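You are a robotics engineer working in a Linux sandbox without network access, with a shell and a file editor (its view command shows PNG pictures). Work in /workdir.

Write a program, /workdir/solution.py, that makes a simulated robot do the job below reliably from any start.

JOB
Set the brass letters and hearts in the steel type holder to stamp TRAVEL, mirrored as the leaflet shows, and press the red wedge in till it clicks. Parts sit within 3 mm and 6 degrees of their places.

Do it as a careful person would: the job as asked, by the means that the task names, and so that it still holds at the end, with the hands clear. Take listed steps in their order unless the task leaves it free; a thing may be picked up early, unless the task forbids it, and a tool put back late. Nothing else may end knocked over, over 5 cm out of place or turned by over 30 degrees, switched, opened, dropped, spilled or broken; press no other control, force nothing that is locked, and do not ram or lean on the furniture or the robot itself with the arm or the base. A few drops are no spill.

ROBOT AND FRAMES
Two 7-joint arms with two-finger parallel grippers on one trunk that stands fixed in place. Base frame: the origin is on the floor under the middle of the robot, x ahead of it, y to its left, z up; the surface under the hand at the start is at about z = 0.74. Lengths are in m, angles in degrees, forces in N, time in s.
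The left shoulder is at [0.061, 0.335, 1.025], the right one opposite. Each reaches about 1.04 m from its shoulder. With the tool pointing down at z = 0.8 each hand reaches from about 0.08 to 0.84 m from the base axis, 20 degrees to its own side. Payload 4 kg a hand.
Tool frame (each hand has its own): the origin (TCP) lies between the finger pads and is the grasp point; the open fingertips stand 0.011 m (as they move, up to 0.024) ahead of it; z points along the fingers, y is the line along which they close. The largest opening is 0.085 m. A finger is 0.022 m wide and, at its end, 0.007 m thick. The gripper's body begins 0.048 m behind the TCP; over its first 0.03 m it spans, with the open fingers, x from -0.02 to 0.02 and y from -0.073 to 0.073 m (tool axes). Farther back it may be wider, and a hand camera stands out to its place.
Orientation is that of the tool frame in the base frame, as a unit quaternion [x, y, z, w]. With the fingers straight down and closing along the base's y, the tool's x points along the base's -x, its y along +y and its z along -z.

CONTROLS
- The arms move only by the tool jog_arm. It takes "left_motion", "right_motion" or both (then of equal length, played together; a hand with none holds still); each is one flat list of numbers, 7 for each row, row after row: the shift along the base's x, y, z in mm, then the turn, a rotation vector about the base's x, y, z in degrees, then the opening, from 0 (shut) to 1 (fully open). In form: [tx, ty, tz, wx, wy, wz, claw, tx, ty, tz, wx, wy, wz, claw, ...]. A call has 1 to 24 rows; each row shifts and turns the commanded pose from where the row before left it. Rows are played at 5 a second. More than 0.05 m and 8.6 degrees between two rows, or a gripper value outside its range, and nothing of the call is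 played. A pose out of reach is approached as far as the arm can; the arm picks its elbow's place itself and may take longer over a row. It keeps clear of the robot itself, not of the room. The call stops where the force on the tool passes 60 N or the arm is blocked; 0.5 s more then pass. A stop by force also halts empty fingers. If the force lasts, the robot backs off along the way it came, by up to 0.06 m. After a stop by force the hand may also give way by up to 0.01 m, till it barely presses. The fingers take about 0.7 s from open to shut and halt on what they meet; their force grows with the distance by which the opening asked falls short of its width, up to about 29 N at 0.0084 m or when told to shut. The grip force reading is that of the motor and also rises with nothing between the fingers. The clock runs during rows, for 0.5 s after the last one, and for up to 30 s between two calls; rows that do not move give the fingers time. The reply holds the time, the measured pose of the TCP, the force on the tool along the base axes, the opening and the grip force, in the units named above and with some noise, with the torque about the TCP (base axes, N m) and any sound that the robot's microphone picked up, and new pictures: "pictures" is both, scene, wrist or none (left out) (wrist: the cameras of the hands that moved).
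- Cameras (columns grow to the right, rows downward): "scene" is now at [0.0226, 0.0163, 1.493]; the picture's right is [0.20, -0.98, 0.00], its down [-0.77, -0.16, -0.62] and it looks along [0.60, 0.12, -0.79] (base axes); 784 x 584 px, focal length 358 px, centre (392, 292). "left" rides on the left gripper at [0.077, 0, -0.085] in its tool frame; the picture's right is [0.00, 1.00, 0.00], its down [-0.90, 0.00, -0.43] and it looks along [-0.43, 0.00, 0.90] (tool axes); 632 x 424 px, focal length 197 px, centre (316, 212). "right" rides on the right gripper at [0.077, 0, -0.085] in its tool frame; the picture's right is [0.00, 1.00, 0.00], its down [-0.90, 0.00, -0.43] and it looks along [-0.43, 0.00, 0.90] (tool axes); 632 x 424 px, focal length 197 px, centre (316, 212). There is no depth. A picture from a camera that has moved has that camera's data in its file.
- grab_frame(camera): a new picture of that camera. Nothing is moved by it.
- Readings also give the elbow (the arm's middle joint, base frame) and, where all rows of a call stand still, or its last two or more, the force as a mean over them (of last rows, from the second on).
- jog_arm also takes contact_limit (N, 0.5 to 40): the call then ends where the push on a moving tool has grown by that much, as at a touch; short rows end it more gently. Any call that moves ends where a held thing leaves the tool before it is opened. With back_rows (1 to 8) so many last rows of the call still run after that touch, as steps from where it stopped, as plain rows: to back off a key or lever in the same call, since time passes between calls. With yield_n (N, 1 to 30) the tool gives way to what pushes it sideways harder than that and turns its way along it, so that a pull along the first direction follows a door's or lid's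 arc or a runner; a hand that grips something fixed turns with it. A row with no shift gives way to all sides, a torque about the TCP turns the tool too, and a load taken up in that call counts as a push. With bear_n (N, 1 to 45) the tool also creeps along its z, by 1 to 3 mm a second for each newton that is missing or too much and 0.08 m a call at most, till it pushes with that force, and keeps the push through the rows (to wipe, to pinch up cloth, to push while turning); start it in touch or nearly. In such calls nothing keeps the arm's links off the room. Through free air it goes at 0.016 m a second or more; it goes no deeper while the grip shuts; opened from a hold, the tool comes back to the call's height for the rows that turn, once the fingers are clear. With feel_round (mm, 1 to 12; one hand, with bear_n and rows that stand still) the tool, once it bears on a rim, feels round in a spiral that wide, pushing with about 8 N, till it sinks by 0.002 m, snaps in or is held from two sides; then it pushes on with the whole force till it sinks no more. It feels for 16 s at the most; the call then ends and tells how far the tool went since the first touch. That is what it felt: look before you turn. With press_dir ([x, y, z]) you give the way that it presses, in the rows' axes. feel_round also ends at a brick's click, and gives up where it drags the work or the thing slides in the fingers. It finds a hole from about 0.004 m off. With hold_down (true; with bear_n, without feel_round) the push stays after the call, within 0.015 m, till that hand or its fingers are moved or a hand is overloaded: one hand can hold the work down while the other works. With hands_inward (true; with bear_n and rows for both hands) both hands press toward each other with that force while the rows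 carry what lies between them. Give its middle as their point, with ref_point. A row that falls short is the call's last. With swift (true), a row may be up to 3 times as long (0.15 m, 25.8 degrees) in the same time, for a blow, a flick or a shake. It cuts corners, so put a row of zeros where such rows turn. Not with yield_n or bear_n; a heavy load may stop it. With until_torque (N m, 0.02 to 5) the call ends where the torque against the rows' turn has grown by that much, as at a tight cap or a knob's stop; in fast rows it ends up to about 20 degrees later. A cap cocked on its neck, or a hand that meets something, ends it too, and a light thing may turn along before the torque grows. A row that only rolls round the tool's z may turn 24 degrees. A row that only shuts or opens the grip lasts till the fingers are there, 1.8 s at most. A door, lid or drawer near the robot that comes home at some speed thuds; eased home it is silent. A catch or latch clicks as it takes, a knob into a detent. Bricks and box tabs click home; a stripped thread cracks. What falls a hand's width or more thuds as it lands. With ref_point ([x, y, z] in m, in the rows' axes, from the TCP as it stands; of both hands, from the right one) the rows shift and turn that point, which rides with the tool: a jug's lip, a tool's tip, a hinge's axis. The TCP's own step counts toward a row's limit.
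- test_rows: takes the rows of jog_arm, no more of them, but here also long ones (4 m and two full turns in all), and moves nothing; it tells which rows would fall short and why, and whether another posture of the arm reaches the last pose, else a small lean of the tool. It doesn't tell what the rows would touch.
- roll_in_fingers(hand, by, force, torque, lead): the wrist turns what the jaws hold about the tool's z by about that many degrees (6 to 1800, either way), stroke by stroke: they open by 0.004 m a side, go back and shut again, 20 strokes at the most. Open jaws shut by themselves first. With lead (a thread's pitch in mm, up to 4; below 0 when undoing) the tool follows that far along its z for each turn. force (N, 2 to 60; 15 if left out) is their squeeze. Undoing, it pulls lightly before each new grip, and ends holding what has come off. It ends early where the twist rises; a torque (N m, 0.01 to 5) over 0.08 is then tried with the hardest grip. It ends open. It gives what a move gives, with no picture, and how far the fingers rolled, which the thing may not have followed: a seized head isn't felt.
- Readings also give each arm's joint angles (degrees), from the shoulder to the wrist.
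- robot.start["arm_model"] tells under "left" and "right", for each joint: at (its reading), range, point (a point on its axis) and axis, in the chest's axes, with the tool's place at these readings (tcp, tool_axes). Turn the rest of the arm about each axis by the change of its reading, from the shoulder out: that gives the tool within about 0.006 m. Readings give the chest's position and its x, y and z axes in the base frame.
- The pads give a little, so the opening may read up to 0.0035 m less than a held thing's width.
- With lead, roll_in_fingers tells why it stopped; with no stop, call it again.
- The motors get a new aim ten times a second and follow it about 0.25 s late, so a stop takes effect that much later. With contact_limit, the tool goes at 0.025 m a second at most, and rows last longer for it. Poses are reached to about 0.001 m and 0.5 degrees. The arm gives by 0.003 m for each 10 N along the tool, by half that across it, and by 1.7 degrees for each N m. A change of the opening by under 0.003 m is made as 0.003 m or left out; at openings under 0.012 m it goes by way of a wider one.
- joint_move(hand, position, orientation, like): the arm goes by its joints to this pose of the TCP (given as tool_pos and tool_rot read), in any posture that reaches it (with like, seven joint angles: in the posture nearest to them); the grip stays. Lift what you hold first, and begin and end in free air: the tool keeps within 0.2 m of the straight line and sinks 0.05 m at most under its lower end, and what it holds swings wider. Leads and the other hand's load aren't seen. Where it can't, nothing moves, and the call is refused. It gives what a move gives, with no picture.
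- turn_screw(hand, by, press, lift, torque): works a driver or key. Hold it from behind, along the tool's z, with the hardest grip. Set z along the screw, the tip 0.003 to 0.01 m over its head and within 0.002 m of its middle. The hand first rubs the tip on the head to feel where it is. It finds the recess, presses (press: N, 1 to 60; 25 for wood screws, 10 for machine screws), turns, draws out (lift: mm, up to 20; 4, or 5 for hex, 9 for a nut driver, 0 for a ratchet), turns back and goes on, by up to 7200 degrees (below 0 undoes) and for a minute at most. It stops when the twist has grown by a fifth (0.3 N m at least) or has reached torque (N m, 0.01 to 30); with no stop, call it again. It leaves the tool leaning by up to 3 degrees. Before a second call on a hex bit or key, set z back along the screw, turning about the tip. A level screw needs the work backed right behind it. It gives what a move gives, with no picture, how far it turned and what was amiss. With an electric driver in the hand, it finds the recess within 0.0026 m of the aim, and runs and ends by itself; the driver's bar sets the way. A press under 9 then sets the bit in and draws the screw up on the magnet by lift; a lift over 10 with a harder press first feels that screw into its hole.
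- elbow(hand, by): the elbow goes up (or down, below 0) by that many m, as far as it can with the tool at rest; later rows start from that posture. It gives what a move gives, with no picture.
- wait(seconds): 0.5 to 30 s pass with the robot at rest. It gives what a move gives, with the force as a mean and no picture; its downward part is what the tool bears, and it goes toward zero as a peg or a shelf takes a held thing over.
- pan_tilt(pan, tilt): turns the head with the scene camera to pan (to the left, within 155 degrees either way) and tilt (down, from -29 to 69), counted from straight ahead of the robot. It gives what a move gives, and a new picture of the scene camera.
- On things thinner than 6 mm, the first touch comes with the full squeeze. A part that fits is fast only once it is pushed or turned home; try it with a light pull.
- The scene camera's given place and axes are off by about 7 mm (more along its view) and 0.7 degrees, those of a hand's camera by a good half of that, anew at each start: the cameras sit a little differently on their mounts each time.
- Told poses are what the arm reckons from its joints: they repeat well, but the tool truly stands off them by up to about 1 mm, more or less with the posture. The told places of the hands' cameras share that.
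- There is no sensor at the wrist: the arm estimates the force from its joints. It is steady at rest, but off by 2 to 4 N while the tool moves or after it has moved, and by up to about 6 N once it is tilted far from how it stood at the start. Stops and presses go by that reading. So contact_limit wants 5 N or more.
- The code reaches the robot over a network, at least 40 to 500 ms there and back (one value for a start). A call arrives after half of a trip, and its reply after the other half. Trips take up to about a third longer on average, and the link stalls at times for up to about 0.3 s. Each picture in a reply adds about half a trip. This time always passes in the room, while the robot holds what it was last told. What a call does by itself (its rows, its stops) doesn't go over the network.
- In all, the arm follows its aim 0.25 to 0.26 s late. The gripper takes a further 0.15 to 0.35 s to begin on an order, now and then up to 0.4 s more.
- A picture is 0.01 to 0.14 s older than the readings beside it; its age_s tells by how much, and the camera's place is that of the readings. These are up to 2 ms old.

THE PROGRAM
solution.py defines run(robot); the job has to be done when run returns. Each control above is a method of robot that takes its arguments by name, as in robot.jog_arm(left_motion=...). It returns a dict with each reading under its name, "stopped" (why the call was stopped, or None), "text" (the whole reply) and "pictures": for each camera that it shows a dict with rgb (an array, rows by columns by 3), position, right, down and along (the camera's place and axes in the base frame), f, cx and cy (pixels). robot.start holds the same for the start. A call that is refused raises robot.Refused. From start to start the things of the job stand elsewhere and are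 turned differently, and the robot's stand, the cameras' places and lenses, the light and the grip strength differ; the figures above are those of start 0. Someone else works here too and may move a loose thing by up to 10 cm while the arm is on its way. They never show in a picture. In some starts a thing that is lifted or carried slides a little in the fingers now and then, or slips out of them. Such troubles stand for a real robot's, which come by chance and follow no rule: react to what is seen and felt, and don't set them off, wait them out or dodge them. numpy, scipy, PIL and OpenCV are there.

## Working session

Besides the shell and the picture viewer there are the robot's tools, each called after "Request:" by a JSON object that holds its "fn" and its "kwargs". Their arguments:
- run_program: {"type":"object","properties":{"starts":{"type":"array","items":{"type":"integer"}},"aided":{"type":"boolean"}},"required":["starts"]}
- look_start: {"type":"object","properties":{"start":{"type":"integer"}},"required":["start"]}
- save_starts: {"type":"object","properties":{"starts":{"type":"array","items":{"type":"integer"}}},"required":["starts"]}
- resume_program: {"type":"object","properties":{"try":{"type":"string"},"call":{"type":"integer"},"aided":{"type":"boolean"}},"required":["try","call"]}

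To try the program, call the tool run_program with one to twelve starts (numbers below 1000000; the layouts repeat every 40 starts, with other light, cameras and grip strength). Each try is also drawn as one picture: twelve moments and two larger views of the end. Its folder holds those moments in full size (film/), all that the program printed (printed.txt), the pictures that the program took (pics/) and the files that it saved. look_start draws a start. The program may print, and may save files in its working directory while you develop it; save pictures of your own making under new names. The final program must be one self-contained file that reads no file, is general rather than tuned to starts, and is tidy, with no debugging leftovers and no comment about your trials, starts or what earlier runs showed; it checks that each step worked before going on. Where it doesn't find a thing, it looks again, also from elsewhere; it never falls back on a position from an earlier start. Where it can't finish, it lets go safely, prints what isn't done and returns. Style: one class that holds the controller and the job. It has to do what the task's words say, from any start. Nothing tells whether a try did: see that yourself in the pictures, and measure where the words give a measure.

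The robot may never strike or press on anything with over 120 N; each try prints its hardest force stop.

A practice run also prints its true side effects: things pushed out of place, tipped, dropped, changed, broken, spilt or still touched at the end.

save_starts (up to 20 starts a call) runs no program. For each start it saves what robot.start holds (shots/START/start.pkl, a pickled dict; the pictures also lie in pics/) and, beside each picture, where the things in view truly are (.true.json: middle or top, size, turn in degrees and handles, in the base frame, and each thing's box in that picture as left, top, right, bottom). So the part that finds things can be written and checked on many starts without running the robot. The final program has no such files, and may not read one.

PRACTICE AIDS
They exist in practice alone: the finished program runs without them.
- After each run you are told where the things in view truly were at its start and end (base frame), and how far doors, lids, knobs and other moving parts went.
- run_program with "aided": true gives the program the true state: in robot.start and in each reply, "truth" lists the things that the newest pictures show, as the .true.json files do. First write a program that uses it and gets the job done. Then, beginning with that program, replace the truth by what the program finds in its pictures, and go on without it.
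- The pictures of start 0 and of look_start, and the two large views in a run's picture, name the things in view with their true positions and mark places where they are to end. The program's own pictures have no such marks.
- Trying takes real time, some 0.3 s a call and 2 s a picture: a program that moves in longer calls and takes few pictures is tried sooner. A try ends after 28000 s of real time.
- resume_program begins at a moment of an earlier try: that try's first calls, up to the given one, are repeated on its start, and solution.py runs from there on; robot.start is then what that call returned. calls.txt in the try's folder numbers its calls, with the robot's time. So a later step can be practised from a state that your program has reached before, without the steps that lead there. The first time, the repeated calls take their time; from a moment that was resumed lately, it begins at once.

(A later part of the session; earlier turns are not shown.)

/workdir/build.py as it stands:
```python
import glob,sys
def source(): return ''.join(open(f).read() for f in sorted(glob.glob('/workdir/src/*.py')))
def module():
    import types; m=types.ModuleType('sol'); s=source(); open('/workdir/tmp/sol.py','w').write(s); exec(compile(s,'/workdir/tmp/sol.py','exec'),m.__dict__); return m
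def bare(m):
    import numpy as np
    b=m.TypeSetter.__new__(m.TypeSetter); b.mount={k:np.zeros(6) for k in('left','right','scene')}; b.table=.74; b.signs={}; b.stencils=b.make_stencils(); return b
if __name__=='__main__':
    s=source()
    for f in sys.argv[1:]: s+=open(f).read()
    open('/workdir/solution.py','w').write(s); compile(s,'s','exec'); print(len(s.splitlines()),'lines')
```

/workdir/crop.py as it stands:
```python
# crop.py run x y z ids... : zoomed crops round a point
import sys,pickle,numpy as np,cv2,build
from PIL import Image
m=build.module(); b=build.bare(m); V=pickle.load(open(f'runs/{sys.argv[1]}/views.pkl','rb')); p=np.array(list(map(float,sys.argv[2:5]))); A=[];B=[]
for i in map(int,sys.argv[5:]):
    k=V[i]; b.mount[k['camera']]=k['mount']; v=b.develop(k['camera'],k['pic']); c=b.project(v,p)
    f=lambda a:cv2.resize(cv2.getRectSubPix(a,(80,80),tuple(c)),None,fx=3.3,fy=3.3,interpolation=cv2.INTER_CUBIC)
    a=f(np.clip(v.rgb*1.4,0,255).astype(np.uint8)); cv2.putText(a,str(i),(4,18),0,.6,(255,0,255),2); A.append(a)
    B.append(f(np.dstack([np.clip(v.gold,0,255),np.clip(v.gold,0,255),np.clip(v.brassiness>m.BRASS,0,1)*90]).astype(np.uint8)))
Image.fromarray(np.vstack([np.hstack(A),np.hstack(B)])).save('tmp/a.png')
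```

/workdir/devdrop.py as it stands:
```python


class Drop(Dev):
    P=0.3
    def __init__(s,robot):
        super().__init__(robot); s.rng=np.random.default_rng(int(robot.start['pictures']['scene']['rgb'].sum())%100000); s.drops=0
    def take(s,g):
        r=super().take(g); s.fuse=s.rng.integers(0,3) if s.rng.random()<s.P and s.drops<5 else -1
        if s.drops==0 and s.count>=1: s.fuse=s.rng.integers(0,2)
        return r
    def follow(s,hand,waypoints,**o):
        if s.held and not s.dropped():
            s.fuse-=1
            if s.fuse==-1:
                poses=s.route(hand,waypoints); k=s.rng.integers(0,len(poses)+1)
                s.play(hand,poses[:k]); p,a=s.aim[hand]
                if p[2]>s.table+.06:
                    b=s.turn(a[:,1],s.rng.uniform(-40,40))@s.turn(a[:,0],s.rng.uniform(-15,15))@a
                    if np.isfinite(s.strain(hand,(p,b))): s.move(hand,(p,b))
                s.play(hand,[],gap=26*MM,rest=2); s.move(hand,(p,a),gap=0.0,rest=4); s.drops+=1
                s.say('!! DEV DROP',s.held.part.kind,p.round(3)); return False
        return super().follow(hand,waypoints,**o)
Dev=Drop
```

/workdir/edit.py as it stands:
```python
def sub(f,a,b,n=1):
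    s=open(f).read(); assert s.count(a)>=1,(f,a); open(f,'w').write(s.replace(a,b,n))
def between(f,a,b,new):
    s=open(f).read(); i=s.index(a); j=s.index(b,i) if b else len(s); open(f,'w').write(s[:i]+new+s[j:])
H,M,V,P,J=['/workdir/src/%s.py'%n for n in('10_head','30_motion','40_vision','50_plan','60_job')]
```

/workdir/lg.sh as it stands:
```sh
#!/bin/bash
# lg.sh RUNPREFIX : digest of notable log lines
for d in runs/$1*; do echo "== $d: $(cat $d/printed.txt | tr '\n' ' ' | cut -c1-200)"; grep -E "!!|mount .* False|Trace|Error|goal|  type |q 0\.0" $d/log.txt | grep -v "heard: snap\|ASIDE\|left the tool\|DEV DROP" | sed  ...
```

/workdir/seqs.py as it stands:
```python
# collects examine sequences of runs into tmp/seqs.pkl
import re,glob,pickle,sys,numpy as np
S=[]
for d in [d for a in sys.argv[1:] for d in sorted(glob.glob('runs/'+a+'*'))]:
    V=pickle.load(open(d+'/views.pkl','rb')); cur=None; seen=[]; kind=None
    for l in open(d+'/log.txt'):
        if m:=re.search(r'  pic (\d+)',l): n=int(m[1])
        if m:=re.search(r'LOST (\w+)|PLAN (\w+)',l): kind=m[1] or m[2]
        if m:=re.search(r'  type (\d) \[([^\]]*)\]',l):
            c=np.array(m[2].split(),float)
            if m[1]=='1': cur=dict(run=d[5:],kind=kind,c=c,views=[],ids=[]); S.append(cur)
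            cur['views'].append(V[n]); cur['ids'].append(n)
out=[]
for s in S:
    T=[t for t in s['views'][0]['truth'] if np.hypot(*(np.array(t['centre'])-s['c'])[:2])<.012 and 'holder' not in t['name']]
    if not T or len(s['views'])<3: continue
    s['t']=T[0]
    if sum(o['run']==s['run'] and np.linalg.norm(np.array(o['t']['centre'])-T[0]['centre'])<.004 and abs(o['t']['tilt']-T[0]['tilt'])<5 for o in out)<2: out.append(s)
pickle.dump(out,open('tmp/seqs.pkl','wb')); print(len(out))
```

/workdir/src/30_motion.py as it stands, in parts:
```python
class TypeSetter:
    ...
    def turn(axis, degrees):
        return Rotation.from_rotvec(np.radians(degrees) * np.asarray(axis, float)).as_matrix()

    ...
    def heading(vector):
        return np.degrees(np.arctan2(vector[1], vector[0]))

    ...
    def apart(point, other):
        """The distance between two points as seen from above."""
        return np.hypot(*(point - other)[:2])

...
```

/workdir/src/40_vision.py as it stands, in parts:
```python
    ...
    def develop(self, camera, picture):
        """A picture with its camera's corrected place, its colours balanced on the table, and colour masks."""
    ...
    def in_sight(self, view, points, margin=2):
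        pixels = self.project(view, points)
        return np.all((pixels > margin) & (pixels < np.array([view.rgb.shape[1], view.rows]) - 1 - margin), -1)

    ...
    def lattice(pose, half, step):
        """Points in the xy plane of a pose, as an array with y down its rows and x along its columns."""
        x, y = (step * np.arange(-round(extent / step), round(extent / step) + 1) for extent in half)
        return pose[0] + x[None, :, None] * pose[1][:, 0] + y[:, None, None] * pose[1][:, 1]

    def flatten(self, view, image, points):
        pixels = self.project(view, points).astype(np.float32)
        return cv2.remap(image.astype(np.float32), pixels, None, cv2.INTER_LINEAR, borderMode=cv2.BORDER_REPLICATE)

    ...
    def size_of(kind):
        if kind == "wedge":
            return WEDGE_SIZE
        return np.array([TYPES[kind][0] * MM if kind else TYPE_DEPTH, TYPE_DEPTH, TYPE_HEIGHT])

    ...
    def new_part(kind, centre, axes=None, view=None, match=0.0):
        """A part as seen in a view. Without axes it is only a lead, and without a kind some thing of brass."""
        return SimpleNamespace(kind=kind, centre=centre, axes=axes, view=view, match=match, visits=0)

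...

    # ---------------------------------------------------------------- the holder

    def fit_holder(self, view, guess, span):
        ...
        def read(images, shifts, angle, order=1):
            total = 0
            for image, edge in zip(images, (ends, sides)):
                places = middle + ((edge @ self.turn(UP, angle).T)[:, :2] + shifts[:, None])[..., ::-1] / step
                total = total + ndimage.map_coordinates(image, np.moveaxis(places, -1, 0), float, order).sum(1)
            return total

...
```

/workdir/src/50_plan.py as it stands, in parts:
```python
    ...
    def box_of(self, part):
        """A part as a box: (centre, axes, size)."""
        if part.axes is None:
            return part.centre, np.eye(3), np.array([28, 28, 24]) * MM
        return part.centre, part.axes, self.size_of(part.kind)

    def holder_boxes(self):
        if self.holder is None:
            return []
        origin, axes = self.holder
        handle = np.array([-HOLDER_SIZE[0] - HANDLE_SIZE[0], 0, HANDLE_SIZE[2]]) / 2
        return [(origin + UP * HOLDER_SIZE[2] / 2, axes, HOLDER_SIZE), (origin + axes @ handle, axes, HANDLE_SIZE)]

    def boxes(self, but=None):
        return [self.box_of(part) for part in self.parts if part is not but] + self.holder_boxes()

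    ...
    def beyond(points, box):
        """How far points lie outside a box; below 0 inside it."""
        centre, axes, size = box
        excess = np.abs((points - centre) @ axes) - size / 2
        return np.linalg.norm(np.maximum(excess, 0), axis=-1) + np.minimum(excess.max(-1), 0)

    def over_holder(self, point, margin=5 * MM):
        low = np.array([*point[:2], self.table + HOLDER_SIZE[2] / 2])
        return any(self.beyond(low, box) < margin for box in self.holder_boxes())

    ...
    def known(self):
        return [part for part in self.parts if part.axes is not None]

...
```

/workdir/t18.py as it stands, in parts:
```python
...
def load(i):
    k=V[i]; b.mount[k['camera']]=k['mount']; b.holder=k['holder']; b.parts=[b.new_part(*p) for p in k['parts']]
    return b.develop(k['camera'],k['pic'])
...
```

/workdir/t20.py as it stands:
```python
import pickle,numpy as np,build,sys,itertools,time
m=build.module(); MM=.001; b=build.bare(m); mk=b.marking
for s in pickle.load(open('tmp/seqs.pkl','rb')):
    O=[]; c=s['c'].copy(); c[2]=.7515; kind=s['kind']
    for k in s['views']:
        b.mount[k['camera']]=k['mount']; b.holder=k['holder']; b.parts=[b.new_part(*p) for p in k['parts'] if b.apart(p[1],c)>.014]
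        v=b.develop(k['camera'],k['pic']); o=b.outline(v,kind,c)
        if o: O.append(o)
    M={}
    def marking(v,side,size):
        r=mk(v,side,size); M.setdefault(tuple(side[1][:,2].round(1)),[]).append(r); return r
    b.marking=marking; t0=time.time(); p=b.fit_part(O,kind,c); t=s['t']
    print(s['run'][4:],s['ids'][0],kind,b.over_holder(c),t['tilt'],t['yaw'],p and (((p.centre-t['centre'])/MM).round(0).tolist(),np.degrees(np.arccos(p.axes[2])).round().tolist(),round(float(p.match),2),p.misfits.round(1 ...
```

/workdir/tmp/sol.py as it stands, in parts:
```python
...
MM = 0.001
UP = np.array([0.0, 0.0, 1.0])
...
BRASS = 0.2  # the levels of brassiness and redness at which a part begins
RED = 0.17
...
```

Request:
{"fn": "run_program", "kwargs": {"starts": [21,43,4,6,8,9], "aided": true}}

```text
start 21: the program ran to its end; ended at 1352 s after 719 calls; force stops 0; side effects: none; picture: runs/017_start21/film.png
truly, at the start (base frame, m): brass heart middle [0.517, 0.13, 0.752], turned -131.0 degrees; letter l type middle [0.712, 0.146, 0.752], turned -101.0 degrees; letter e type middle [0.638, -0.4, 0.752], turned -24.0 degrees; letter v type middle [0.714, 0.266, 0.752], turned -14.0 degrees; letter a type middle [0.501, -0.111, 0.752], turned 92.0 degrees; letter r type middle [0.587, 0.142, 0.752], turned 58.0 degrees; letter t type middle [0.574, -0.26, 0.752], turned -134.0 degrees; brass heart middle [0.598, -0.333, 0.752], turned 72.0 degrees; locking wedge middle [0.683, 0.224, 0.748], turned -81.0 degrees; letter k type middle [0.655, -0.24, 0.752], turned -88.0 degrees; corner post middle [0.65, -0.48, 0.798], turned -90.0 degrees; steel type holder middle [0.66, -0.032, 0.749], turned -90.0 degrees; letter f type middle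 [0.755, -0.17, 0.752], turned -93.0 degrees; corner post middle [0.71, -0.48, 0.798], turned -90.0 degrees; corner post middle [0.65, -0.54, 0.798], turned -90.0 degrees; brass candle cup middle [0.455, 0.396, 0.752], turned 180.0 degrees
truly, at the end (base frame, m): brass heart middle [0.66, 0.001, 0.76], turned -90.0 degrees; letter l type middle [0.66, -0.015, 0.76], turned -90.0 degrees; letter e type middle [0.66, -0.032, 0.76], turned -90.0 degrees; letter v type middle [0.66, -0.05, 0.76], turned -90.0 degrees; letter a type middle [0.66, -0.07, 0.76], turned -90.0 degrees; letter r type middle [0.66, -0.09, 0.76], turned -90.0 degrees; letter t type middle [0.66, -0.107, 0.76], turned -90.0 degrees; brass heart middle [0.66, -0.123, 0.76], turned -90.0 degrees; locking wedge middle [0.66, -0.14, 0.759], turned 90.0 degrees; brass candle cup middle [0.455, 0.54, 0.752], turned 180.0 degrees; brass candle cup middle [0.455, 0.468, 0.752], turned 180.0 degrees; brass candle cup middle [0.455, 0.396, 0.752], turned 180.0 degrees; brass candle cup middle [0.515, 0.504, 0.752], turned 180.0 degrees; brass candle cup middle [0.515, 0.432, 0.752], turned 180.0 degrees; flower figure middle [0.62, 0.536, 0.773], turned -90.0 degrees; five figure middle [0.62, 0.468, 0.776], turned -90.0 degrees
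TRAVEL is set, and the wedge has clicked. 8
pics 157 cpu 59

start 43: the program ran to its end; ended at 691 s after 309 calls; force stops 0; side effects: none; picture: runs/017_start43/film.png
truly, at the start (base frame, m): brass heart middle [0.514, 0.336, 0.752], turned 115.0 degrees; letter l type middle [0.62, 0.151, 0.752], turned 125.0 degrees; letter e type middle [0.461, -0.14, 0.752], turned -88.0 degrees; letter v type middle [0.653, 0.235, 0.752], turned -94.0 degrees; letter a type middle [0.672, 0.003, 0.752], turned 68.0 degrees; letter r type middle [0.623, 0.052, 0.752], turned 179.0 degrees; letter t type middle [0.494, -0.31, 0.752], turned 93.0 degrees; brass heart middle [0.609, -0.232, 0.752], turned -108.0 degrees; locking wedge middle [0.609, 0.231, 0.748], turned -173.0 degrees; letter k type middle [0.555, -0.19, 0.752], turned -88.0 degrees; letter f type middle [0.655, -0.12, 0.752], turned -93.0 degrees; heart figure middle [0.52, 0.45, 0.769], turned -90.0 degrees; letter y type middle [0.667, 0.18, 0.752], turned -86.0 degrees; steel type holder middle [0.56, 0.018, 0.749], turned -90.0 degrees; birthday candle middle [0.625, 0.44, 0.785], turned 180.0 degrees; corner post middle [0.55, -0.43, 0.798], turned -90.0 degrees
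truly, at the end (base frame, m): brass heart middle [0.514, 0.336, 0.752], turned 115.0 degrees; letter l type middle [0.559, 0.007, 0.763], turned -93.0 degrees; letter e type middle [0.461, -0.14, 0.752], turned -88.0 degrees; letter v type middle [0.653, 0.235, 0.752], turned -94.0 degrees; letter a type middle [0.672, 0.003, 0.752], turned 68.0 degrees; letter r type middle [0.623, 0.052, 0.752], turned 179.0 degrees; letter t type middle [0.494, -0.31, 0.752], turned 93.0 degrees; brass heart middle [0.56, 0.051, 0.76], turned -90.0 degrees; locking wedge middle [0.609, 0.231, 0.748], turned -173.0 degrees; brass candle cup middle [0.355, 0.518, 0.752], turned 180.0 degrees; brass candle cup middle [0.355, 0.59, 0.752], turned 180.0 degrees; brass candle cup middle [0.355, 0.446, 0.752], turned 180.0 degrees; brass candle cup middle [0.415, 0.554, 0.752], turned 180.0 degrees; brass candle cup middle [0.415, 0.482, 0.752], turned 180.0 degrees; five figure middle [0.52, 0.518, 0.776], turned -90.0 degrees; corner post middle [0.55, -0.49, 0.798], turned -90.0 degrees
Not finished: the L was not found.
pics 119 cpu 29

start 4: the program ran to its end; ended at 797 s after 451 calls; force stops 0; side effects: none; picture: runs/017_start4/film.png
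truly, at the start (base frame, m): brass heart middle [0.712, 0.277, 0.752], turned 86.0 degrees; letter l type middle [0.687, -0.096, 0.752], turned -166.0 degrees; letter e type middle [0.477, -0.053, 0.752], turned 65.0 degrees; letter v type middle [0.679, 0.064, 0.752], turned -57.0 degrees; letter a type middle [0.501, -0.339, 0.752], turned 158.0 degrees; letter r type middle [0.565, 0.215, 0.752], turned 135.0 degrees; letter t type middle [0.755, -0.05, 0.752], turned -48.0 degrees; brass heart middle [0.639, -0.372, 0.752], turned 133.0 degrees; locking wedge middle [0.751, -0.124, 0.748], turned -25.0 degrees; letter k type middle [0.605, -0.24, 0.752], turned -88.0 degrees; corner post middle [0.6, -0.48, 0.798], turned -90.0 degrees; corner post middle [0.66, -0.48, 0.798], turned -90.0 degrees; steel type holder middle [0.61, -0.032, 0.749], turned -90.0 degrees; letter f type middle [0.705, -0.17, 0.752], turned -93.0 degrees; corner post middle [0.6, -0.54, 0.798], turned -90.0 degrees; corner post middle [0.66, -0.54, 0.798], turned -90.0 degrees
truly, at the end (base frame, m): brass heart middle [0.61, -0.124, 0.76], turned -90.0 degrees; letter l type middle [0.61, -0.015, 0.76], turned -90.0 degrees; letter e type middle [0.61, -0.032, 0.76], turned -90.0 degrees; letter v type middle [0.61, -0.05, 0.76], turned -90.0 degrees; letter a type middle [0.61, -0.071, 0.76], turned -90.0 degrees; letter r type middle [0.61, -0.09, 0.76], turned -90.0 degrees; letter t type middle [0.61, -0.108, 0.76], turned -90.0 degrees; brass heart middle [0.61, 0.001, 0.76], turned -90.0 degrees; locking wedge middle [0.61, -0.141, 0.759], turned 90.0 degrees; brass candle cup middle [0.405, 0.54, 0.752], turned 180.0 degrees; brass candle cup middle [0.405, 0.468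, 0.752], turned 180.0 degrees; brass candle cup middle [0.465, 0.504, 0.752], turned 180.0 degrees; brass candle cup middle [0.405, 0.396, 0.752], turned 180.0 degrees; brass candle cup middle [0.465, 0.432, 0.752], turned 180.0 degrees; flower figure middle [0.57, 0.536, 0.773], turned -90.0 degrees; five figure middle [0.57, 0.468, 0.776], turned -90.0 degrees
TRAVEL is set, and the wedge has clicked. 8
pics 94 cpu 31

start 6: the program ran to its end; ended at 716 s after 364 calls; force stops 0; side effects: none; picture: runs/017_start6/film.png
truly, at the start (base frame, m): brass heart middle [0.748, 0.39, 0.752], turned -125.0 degrees; letter l type middle [0.81, 0.047, 0.752], turned 172.0 degrees; letter e type middle [0.591, 0.025, 0.752], turned 180.0 degrees; letter v type middle [0.718, 0.34, 0.752], turned 136.0 degrees; letter a type middle [0.689, -0.174, 0.752], turned 74.0 degrees; letter r type middle [0.74, 0.29, 0.752], turned 157.0 degrees; letter t type middle [0.629, 0.01, 0.752], turned 119.0 degrees; brass heart middle [0.768, -0.142, 0.752], turned -31.0 degrees; locking wedge middle [0.537, 0.168, 0.748], turned -94.0 degrees; brass candle cup middle [0.505, 0.618, 0.752], turned 180.0 degrees; brass candle cup middle [0.505, 0.546, 0.752], turned 180.0 degrees; letter k type middle [0.705, -0.09, 0.752], turned -88.0 degrees; brass candle cup middle [0.505, 0.69, 0.752], turned 180.0 degrees; brass candle cup middle [0.565, 0.582, 0.752], turned 180.0 degrees; brass candle cup middle [0.565, 0.654, 0.752], turned 180.0 degrees; corner post middle [0.7, -0.33, 0.798], turned -90.0 degrees
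truly, at the end (base frame, m): brass heart middle [0.748, 0.39, 0.752], turned -125.0 degrees; letter l type middle [0.71, 0.135, 0.76], turned -90.0 degrees; letter e type middle [0.71, 0.118, 0.76], turned -90.0 degrees; letter v type middle [0.711, 0.113, 0.783], turned -113.0 degrees; letter a type middle [0.689, -0.174, 0.752], turned 74.0 degrees; letter r type middle [0.74, 0.29, 0.752], turned 157.0 degrees; letter t type middle [0.629, 0.01, 0.752], turned 119.0 degrees; brass heart middle [0.71, 0.151, 0.76], turned -90.0 degrees; locking wedge middle [0.537, 0.168, 0.748], turned -94.0 degrees; brass candle cup middle [0.505, 0.546, 0.752], turned 180.0 degrees; brass candle cup middle [0.565, 0.582, 0.752], turned 180.0 degrees; brass candle cup middle [0.565, 0.654, 0.752], turned 180.0 degrees; heart figure middle [0.67, 0.55, 0.769], turned -90.0 degrees; five figure middle [0.67, 0.618, 0.776], turned -90.0 degrees; figure block middle [0.67, 0.618, 0.748], turned -90.0 degrees; flower figure middle [0.67, 0.686, 0.773], turned -90.0 degrees
Not finished: the V was not found.
pics 113 cpu 27

start 8: the program ran to its end; ended at 832 s after 455 calls; force stops 0; side effects: none; picture: runs/017_start8/film.png
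truly, at the start (base frame, m): brass heart middle [0.396, 0.244, 0.752], turned -4.0 degrees; letter l type middle [0.655, -0.049, 0.752], turned -116.0 degrees; letter e type middle [0.404, 0.031, 0.752], turned 166.0 degrees; letter v type middle [0.637, 0.392, 0.752], turned 27.0 degrees; letter a type middle [0.438, -0.039, 0.752], turned 94.0 degrees; letter r type middle [0.509, 0.479, 0.752], turned -126.0 degrees; letter t type middle [0.694, -0.143, 0.752], turned 67.0 degrees; brass heart middle [0.563, -0.09, 0.752], turned 28.0 degrees; locking wedge middle [0.492, 0.247, 0.748], turned 127.0 degrees; letter k type middle [0.555, -0.04, 0.752], turned -88.0 degrees; corner post middle [0.55, -0.28, 0.798], turned -90.0 degrees; corner post middle [0.61, -0.28, 0.798], turned -90.0 degrees; letter f type middle [0.655, 0.03, 0.752], turned -93.0 degrees; corner post middle [0.55, -0.34, 0.798], turned -90.0 degrees; corner post middle [0.61, -0.34, 0.798], turned -90.0 degrees; star panel middle [0.725, -0.258, 0.789], turned -90.0 degrees
truly, at the end (base frame, m): brass heart middle [0.559, 0.201, 0.76], turned -90.0 degrees; letter l type middle [0.559, 0.185, 0.76], turned -90.0 degrees; letter e type middle [0.559, 0.169, 0.76], turned -90.0 degrees; letter v type middle [0.56, 0.15, 0.76], turned -89.0 degrees; letter a type middle [0.56, 0.13, 0.76], turned -90.0 degrees; letter r type middle [0.56, 0.11, 0.76], turned -89.0 degrees; letter t type middle [0.56, 0.093, 0.76], turned -90.0 degrees; brass heart middle [0.56, 0.077, 0.76], turned -90.0 degrees; locking wedge middle [0.56, 0.06, 0.759], turned -90.0 degrees; brass candle cup middle [0.355, 0.596, 0.752], turned -180.0 degrees; brass candle cup middle [0.415, 0.632, 0.752], turned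 -180.0 degrees; brass candle cup middle [0.355, 0.668, 0.752], turned -180.0 degrees; heart figure middle [0.52, 0.6, 0.769], turned -90.0 degrees; brass candle cup middle [0.415, 0.704, 0.752], turned -180.0 degrees; five figure middle [0.52, 0.668, 0.776], turned -90.0 degrees; brass candle cup middle [0.355, 0.74, 0.752], turned -180.0 degrees
TRAVEL is set, and the wedge has clicked. 8
pics 88 cpu 32

start 9: the program ran to its end; ended at 1242 s after 528 calls; force stops 0; side effects: none; picture: runs/017_start9/film.png
truly, at the start (base frame, m): brass heart middle [0.675, 0.189, 0.752], turned 82.0 degrees; letter l type middle [0.544, -0.027, 0.752], turned 13.0 degrees; letter e type middle [0.543, -0.157, 0.752], turned -148.0 degrees; letter v type middle [0.454, 0.114, 0.752], turned -25.0 degrees; letter a type middle [0.47, -0.06, 0.752], turned 56.0 degrees; letter r type middle [0.872, 0.115, 0.752], turned -165.0 degrees; letter t type middle [0.454, -0.206, 0.752], turned -172.0 degrees; brass heart middle [0.696, -0.352, 0.752], turned -31.0 degrees; locking wedge middle [0.708, -0.21, 0.748], turned 150.0 degrees; letter y type middle [0.717, 0.13, 0.752], turned -86.0 degrees; letter k type middle [0.605, -0.24, 0.752], turned -88.0 degrees; steel type holder middle [0.61, -0.032, 0.749], turned -90.0 degrees; letter p type middle [0.717, 0.01, 0.752], turned -88.0 degrees; heart figure middle [0.57, 0.4, 0.769], turned -90.0 degrees; corner post middle [0.6, -0.48, 0.798], turned -90.0 degrees; birthday candle middle [0.675, 0.39, 0.785], turned 180.0 degrees
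truly, at the end (base frame, m): brass heart middle [0.61, 0.001, 0.76], turned -90.0 degrees; letter l type middle [0.61, -0.015, 0.76], turned -90.0 degrees; letter e type middle [0.61, -0.032, 0.76], turned -90.0 degrees; letter v type middle [0.61, -0.051, 0.76], turned -90.0 degrees; letter a type middle [0.61, -0.087, 0.762], turned -179.0 degrees; letter r type middle [0.872, 0.115, 0.752], turned -165.0 degrees; letter t type middle [0.454, -0.206, 0.752], turned -172.0 degrees; brass heart middle [0.696, -0.352, 0.752], turned -31.0 degrees; locking wedge middle [0.708, -0.21, 0.748], turned 150.0 degrees; brass candle cup middle [0.405, 0.54, 0.752], turned 180.0 degrees; brass candle cup middle [0.405, 0.468, 0.752], turned 180.0 degrees; brass candle cup middle [0.465, 0.504, 0.752], turned 180.0 degrees; brass candle cup middle [0.405, 0.396, 0.752], turned 180.0 degrees; brass candle cup middle [0.465, 0.432, 0.752], turned 180.0 degrees; flower figure middle [0.57, 0.536, 0.773], turned -90.0 degrees; five figure middle [0.57, 0.468, 0.776], turned -90.0 degrees
Not finished: the A was not found.
pics 156 cpu 47
```

```bash
cd /workdir
./lg.sh 017_start43 140 24; ./lg.sh 017_start6 140 14;  ./lg.sh 017_start9 140 34
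```

```text
== runs/017_start43: Not finished: the L was not found. pics 119 cpu 29 
 33.8 mount right False 8 [0. 0. 0. 0. 0. 0.]
 183.5 !! LOST L [ 0.56 -0.016 0.838]
 211.7 type L 5 [0.562 0.005 0.748] None
 253.8 type L 5 [0.561 0.006 0.748] None
 354.8 type L 5 [0.563 0.014 0.748] None
 538.6 type L 5 [0.555 0.001 0.748] None
 193.2 LINE 1 heart(-0.9,-0.4,0)
== runs/017_start6: Not finished: the V was not found. pics 113 cpu 27 
 108.8 PLAN heart right goal [ 0.768 -0.142 0.752] cost 8.3 yaw -31 lean 12 open 35 match 0.98 err, 0, 0, 0, 0, tilt, 0 [18. 58. 19.]
 177.9 PLAN L left goal [0.809 0.047 0.752] cost 9.5 yaw 172 lean 25 open 35 match 0.99 err, -1, 0, 0, 0, tilt, 0 [23. 59. 5.]
 226.0 !! LOST L [0.71 0.127 0.824]
 242.2 !! CLOSED UP
 298.9 !! LOST V [0.71 0.112 0.842]
 305.1 LINE 3 heart(-0.2,-0.0,0) L(-0.1,-0.0,0) E(-0.3,0.1,-0)
== runs/017_start9: Not finished: the A was not found. pics 156 cpu 47 
 83.9 mount left False 6 [0. 0. 0. 0. 0. 0.]
 213.1 !! LOST L [0.609 0.002 0.825]
 242.8 type L 5 [0.562 0.056 0.752] [ 0.88, -0.48, 0. ], [ 0., -1., 0.], -0.99, err, -2, 1, 0, -180, tilt, 90
 247.9 PLAN L left goal [0.562 0.056 0.752] cost 7.3 yaw 150 lean 0 open 30 match -0.83 err, -1, 0, 0, 179, tilt, 90 [42. 41. 22.]
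 266.0 !! LOST L [0.562 0.056 0.805]
 294.4 type L 5 [0.534 0.032 0.748] [ 0.97, -0.23, 0. ], [1., 0., 0.], -0.89, err, -1, 0, 0, 11, tilt, 90
 299.1 PLAN L left goal [0.534 0.031 0.748] cost 7.4 yaw 166 lean 0 open 35 match -0.74 err, -1, -1, 0, 11, tilt, 90 [60. 56. 44.]
 350.9 type L 5 [0.499 0.02 0.748] [-0.01, -1. , 0. ], [1., 0., 0.], -0.78, err, -1, 1, 0, 87, tilt, 90
 355.1 PLAN L left goal [0.5 0.019 0.748] cost 1.1 yaw 91 lean 35 open 35 match -0.82 err, 0, 0, 0, 87, tilt, 90 [30. 40. 3.]
 450.6 !! LOST E [ 0.568 -0.13 0.833]
 488.1 type E 5 [ 0.58 -0.187 0.748] [-0.33, -0.95, -0. ], [-1., 0., -0.], -0.73, err, 0, 1, 0, -179, tilt, 90
 492.9 PLAN E right goal [ 0.58 -0.187 0.748] cost 0.8 yaw 71 lean 35 open 35 match -0.73 err, 0, 1, 0, -179, tilt, 90 [36. 51. 27.]
 505.5 !! LOST E [ 0.548 -0.129 0.825]
 534.6 type E 5 [ 0.542 -0.148 0.748] [-0.5 , -0.86, -0. ], [-1., 0., -0.], -0.78, err, 1, 1, 0, 0, tilt, 90
 539.1 PLAN E right goal [ 0.542 -0.148 0.748] cost 0.8 yaw 60 lean 35 open 35 match -0.76 err, 1, 1, 0, 0, tilt, 90 [36. 48. 16.]
 745.1 !! LOST A [ 0.61 -0.076 0.825]
 756.6 LINE 4 heart(-0.4,0.9,0) L(-0.2,0.1,-0) E(-0.2,0.2,-1) V(-0.3,0.1,0)
```

```bash
cd /workdir; for r in "43 183" "6 298" "9 745"; do set -- $r; awk -v t=$2 '$1>t' runs/017_start$1/log.txt | grep "pic" | head -7 | awk '{printf "%s:%s ", $3,$6}'; echo; done; cat > m3.sh <<'E'
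#!/bin/bash
# m3.sh "run x y z ids" ... : stacked crops
i=0; for a in "$@"; do python crop.py $a; cp tmp/a.png tmp/s$i.png; i=$((i+1)); done
python - <<X
from PIL import Image; import numpy as np
A=[np.array(Image.open('/workdir/tmp/s%d.png'%k)) for k in range($i)]; w=max(a.shape[1] for a in A)
Image.fromarray(np.vstack([np.pad(a,((0,0),(0,w-a.shape[1]),(0,0))) for a in A])).save('/workdir/tmp/a.png')
X
E
chmod +x m3.sh; python - <<'E'
import pickle,numpy as np
for r,n,c in (('43','letter l type',(.559,.007)),('6','letter v type',(.711,.113)),('9','letter a type',(.61,-.087))):
    V=pickle.load(open(f'/workdir/runs/017_start{r}/views.pkl','rb')); print([t for k in V[-40:] for t in k['truth'] if t['name']==n][-1])
E
```

```text
26:'read_line'] 27:'read_line'] 28:'examine', 29:'examine', 30:'examine', 31:'examine', 32:'examine', 
32:'read_line'] 33:'find'] 34:'find'] 35:'find'] 36:'examine', 37:'find'] 38:'find'] 
78:'read_line'] 79:'read_line'] 80:'examine', 81:'find'] 82:'find'] 83:'examine', 84:'find'] 
{'name': 'letter l type', 'centre': [0.559, 0.007, 0.763], 'size': [0.017, 0.022, 0.023], 'yaw': -93.0, 'tilt': 53, 'foot_top_z': [0.748, 0.779]}
{'name': 'letter v type', 'centre': [0.711, 0.113, 0.783], 'size': [0.02, 0.022, 0.023], 'yaw': -113.0, 'tilt': 0, 'foot_top_z': [0.771, 0.795]}
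{'name': 'letter a type', 'centre': [0.61, -0.087, 0.762], 'size': [0.02, 0.022, 0.023], 'yaw': -179.0, 'tilt': 90, 'foot_top_z': [0.748, 0.777]}
```

```bash
cd /workdir; ./m3.sh "017_start43 .559 .007 .763 28 29 30 31 32" "017_start9 .61 -.087 .762 78 79 80 81 83"; cp tmp/a.png tmp/b.png; python crop.py 017_start6 .711 .113 .783 32 33 34 35
```

```text
(no output)
```

View /workdir/tmp/b.png

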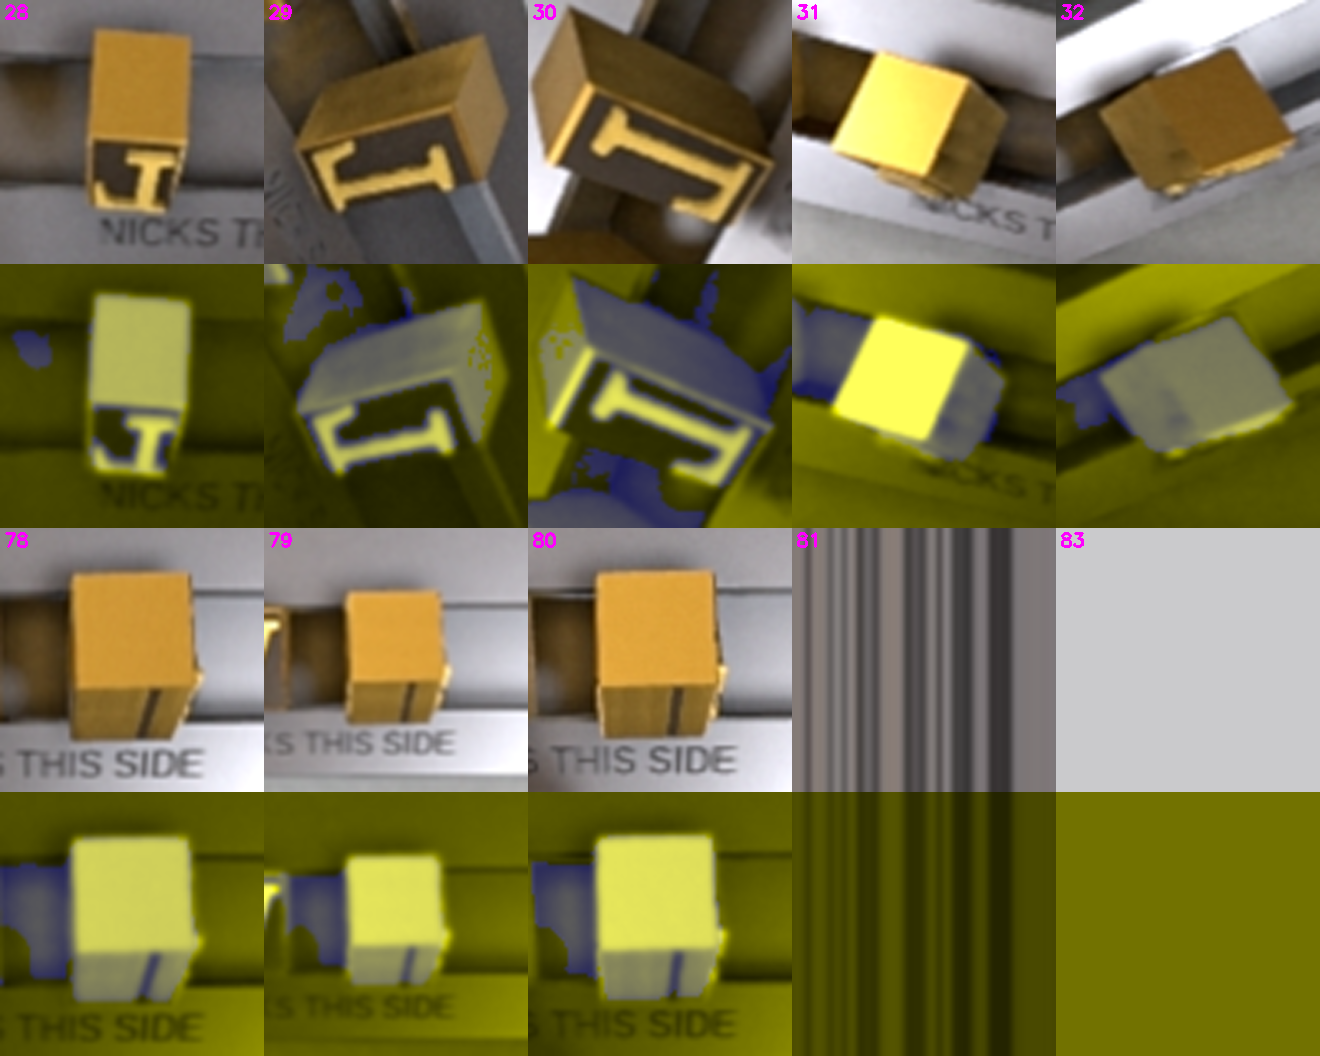

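View /workdir/tmp/a.png

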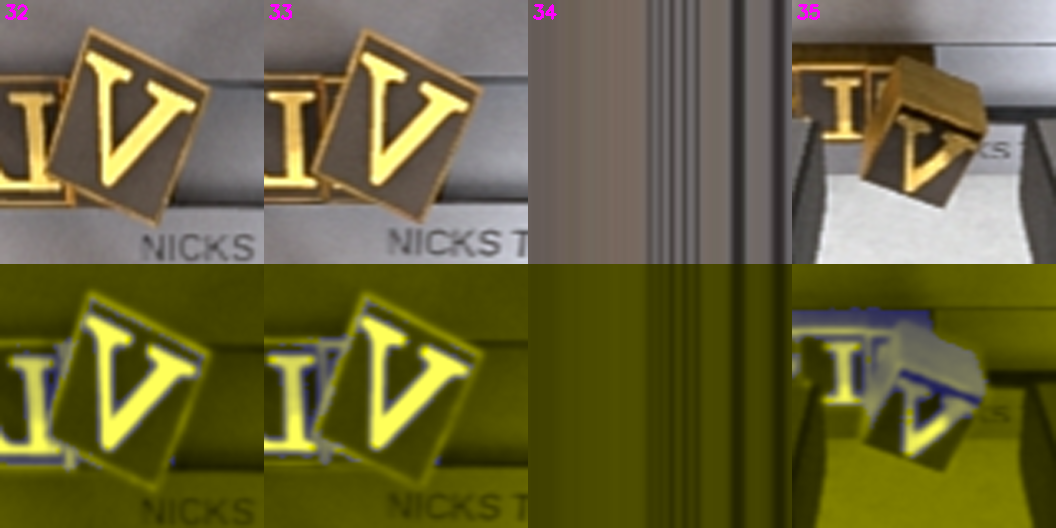

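```bash
cd /workdir; python - <<'E'
from edit import *
sub(V,"    # ---------------------------------------------------------------- the holder\n",'''    def carve(self, views, kind, centre):
        """For a part that lies askew: the upright box round the space that the views agree it fills; or None."""
        step = 1.5 * MM
        square = self.lattice((np.append(centre[:2], self.table), np.eye(3)), (33 * MM, 33 * MM), step)
        points = np.concatenate([square + height * UP for height in np.arange(step, 60 * MM, step)])
        ayes = noes = 0
        for view in views:
            colour = cv2.morphologyEx(self.colour_of(view, kind).astype(np.uint8), cv2.MORPH_CLOSE, np.ones((9, 9)))
            coloured, covered = (self.flatten(view, mask, points) > 0.5 for mask in (colour, self.covered(view)))
            ayes += self.in_sight(view, points) & coloured & ~covered
            noes += self.in_sight(view, points) & ~coloured
        taken = np.min([self.beyond(points, box) for box in self.boxes(only_known=True)], 0) < step
        labels, _ = ndimage.label(((ayes >= 3 + noes) & (noes < 2) & ~taken).reshape(-1, *square.shape[:2]))
        filled = points.reshape(-1, 3)[labels.ravel() == 1 + np.bincount(labels.ravel(), minlength=2)[1:].argmax()]
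        self.dbg = filled
        if not 0.15 < len(filled) * step ** 3 / np.prod(self.size_of(kind)) < 3:
            return None
        best = None
        for angle in range(0, 90, 5):
            axes = self.turn(UP, angle)
            low, high = np.percentile(filled @ axes, (1, 99), axis=0)
            if best is None or np.prod(high - low + step) < np.prod(best.size):
                best = self.new_part(kind, axes @ (low + high) / 2, axes, views[-1], -np.inf)
                best.size = high - low + step
        return best

    @staticmethod
    def colour_of(view, kind):
        return view.redness > RED if kind == "wedge" else view.brassiness > BRASS

    # ---------------------------------------------------------------- the holder
''')
sub(P,'''    def boxes(self, but=None):
        return [self.box_of(part) for part in self.parts if part is not but] + self.holder_boxes()''','''    def boxes(self, but=None, only_known=False):
        return [self.box_of(part) for part in (self.known() if only_known else self.parts) if part is not but] + self.holder_boxes()''')
s=open('seqs.py').read()
s=s.replace("""        if m:=re.search(r'  type (\\d) \\[""","""        if m:=re.search(r'  type (\\w+) 5 \\[([^\\]]*)\\]',l):
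            S.append(dict(run=d[5:],kind=m[1],c=np.array(m[2].split(),float),views=V[n-4:n+1],ids=list(range(n-4,n+1))))
        if m:=re.search(r'  type (\\d) \\[""")
s=s.replace("<.012 and","<.016 and")
open('seqs.py','w').write(s)
E
python seqs.py 015 016 017; cat > t22.py <<'E'
import pickle,numpy as np,build,sys,itertools,time,cv2
from PIL import Image
m=build.module(); MM=.001; b=build.bare(m); rows=[]; n=0
for s in pickle.load(open('tmp/seqs.pkl','rb')):
    O=[]; c=s['c'].copy(); c[2]=.7515; kind=s['kind']; t=s['t']
    b.holder=s['views'][0]['holder']
    if len(s['views'])<4: continue
    if not b.over_holder(c):
        n+=1
        if n%6: continue
    for k in s['views']:
        b.mount[k['camera']]=k['mount']; b.holder=k['holder']; b.parts=[b.new_part(*p) for p in k['parts'] if b.apart(p[1],np.array(t['centre']))>.008]
        O.append(b.develop(k['camera'],k['pic']))
    t0=time.time(); p=b.carve(O,kind,c)
    print(s['run'],s['ids'][0],len(O),kind,b.over_holder(c),t['tilt'],t['yaw'],t['foot_top_z'],'vol %.2f'%(len(b.dbg)*1.5e-3**3/np.prod(b.size_of(kind))),p and (((p.centre-t['centre'])/MM)[:2].round(0).tolist(),round(b.heading(p.axes[:,0])),(p.size/MM).round().tolist(),(p.centre[2]+p.size[2]*np.array([-.5,.5])).round(3).tolist()),'%.1fs'%(time.time()-t0))
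E
python t22.py | cut -c1-200
```

```text
62
016_start21 36 5 heart False 90 94.0 [0.74, 0.755] vol 1.16 ([2.0, 0.0], 20, [24.0, 24.0, 24.0], [0.741, 0.765]) 0.3s
016_start43 25 5 heart True 90 98.0 [0.748, 0.763] vol 0.41 ([1.0, 1.0], 0, [22.0, 22.0, 15.0], [0.76, 0.775]) 0.3s
016_start43 51 5 L True 128 178.0 [0.747, 0.774] vol 0.68 ([2.0, -1.0], 80, [29.0, 24.0, 15.0], [0.76, 0.775]) 0.2s
016_start43 57 5 L True 126 -180.0 [0.747, 0.774] vol 0.77 ([2.0, 2.0], 0, [24.0, 27.0, 21.0], [0.76, 0.781]) 0.2s
016_start43 74 5 L True 124 -180.0 [0.747, 0.774] vol 0.88 ([1.0, -1.0], 80, [29.0, 24.0, 21.0], [0.76, 0.781]) 0.2s
016_start43 187 5 L True 124 180.0 [0.747, 0.774] vol 0.81 ([2.0, -1.0], 85, [30.0, 25.0, 20.0], [0.76, 0.78]) 0.2s
016_start6 28 4 L True 49 -86.0 [0.748, 0.779] vol 0.54 ([-0.0, 1.0], 0, [27.0, 20.0, 18.0], [0.76, 0.778]) 0.2s
016_start6 37 4 L True 59 -90.0 [0.748, 0.779] vol 0.35 ([-2.0, -2.0], 0, [27.0, 15.0, 15.0], [0.76, 0.775]) 0.2s
016_start8 30 4 E False 90 -22.0 [0.74, 0.762] vol 1.13 ([0.0, 1.0], 70, [25.0, 18.0, 29.0], [0.741, 0.769]) 0.2s
016_start8 114 5 E False 90 94.0 [0.74, 0.757] vol 1.25 ([1.0, 2.0], 10, [25.0, 25.0, 26.0], [0.741, 0.766]) 0.2s
017_start21 35 5 L False 90 10.0 [0.74, 0.757] vol 1.23 ([-0.0, 0.0], 5, [25.0, 25.0, 26.0], [0.741, 0.766]) 0.2s
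017_start21 77 5 R True 30 -90.0 [0.748, 0.779] vol 0.61 ([1.0, -1.0], 0, [27.0, 21.0, 18.0], [0.76, 0.778]) 0.2s
017_start21 148 5 wedge False 0 -111.0 [0.74, 0.761] vol 1.34 ([1.0, 0.0], 75, [22.0, 26.0, 28.0], [0.741, 0.769]) 0.2s
017_start4 45 5 L True 90 -91.0 [0.748, 0.765] vol 0.51 ([0.0, 1.0], 85, [24.0, 25.0, 15.0], [0.76, 0.775]) 0.2s
017_start43 28 5 L True 53 -93.0 [0.748, 0.779] vol 0.82 ([1.0, 0.0], 25, [29.0, 27.0, 18.0], [0.76, 0.778]) 0.2s
017_start43 38 5 L True 53 -93.0 [0.748, 0.779] vol 0.84 ([1.0, 1.0], 35, [29.0, 28.0, 18.0], [0.76, 0.778]) 0.2s
017_start8 40 5 A False 90 -78.0 [0.74, 0.76] vol 1.37 ([0.0, 2.0], 0, [29.0, 27.0, 29.0], [0.741, 0.769]) 0.2s
017_start9 52 5 E False 90 -110.0 [0.74, 0.757] vol 1.40 ([0.0, 1.0], 70, [27.0, 27.0, 26.0], [0.741, 0.766]) 0.2s
```

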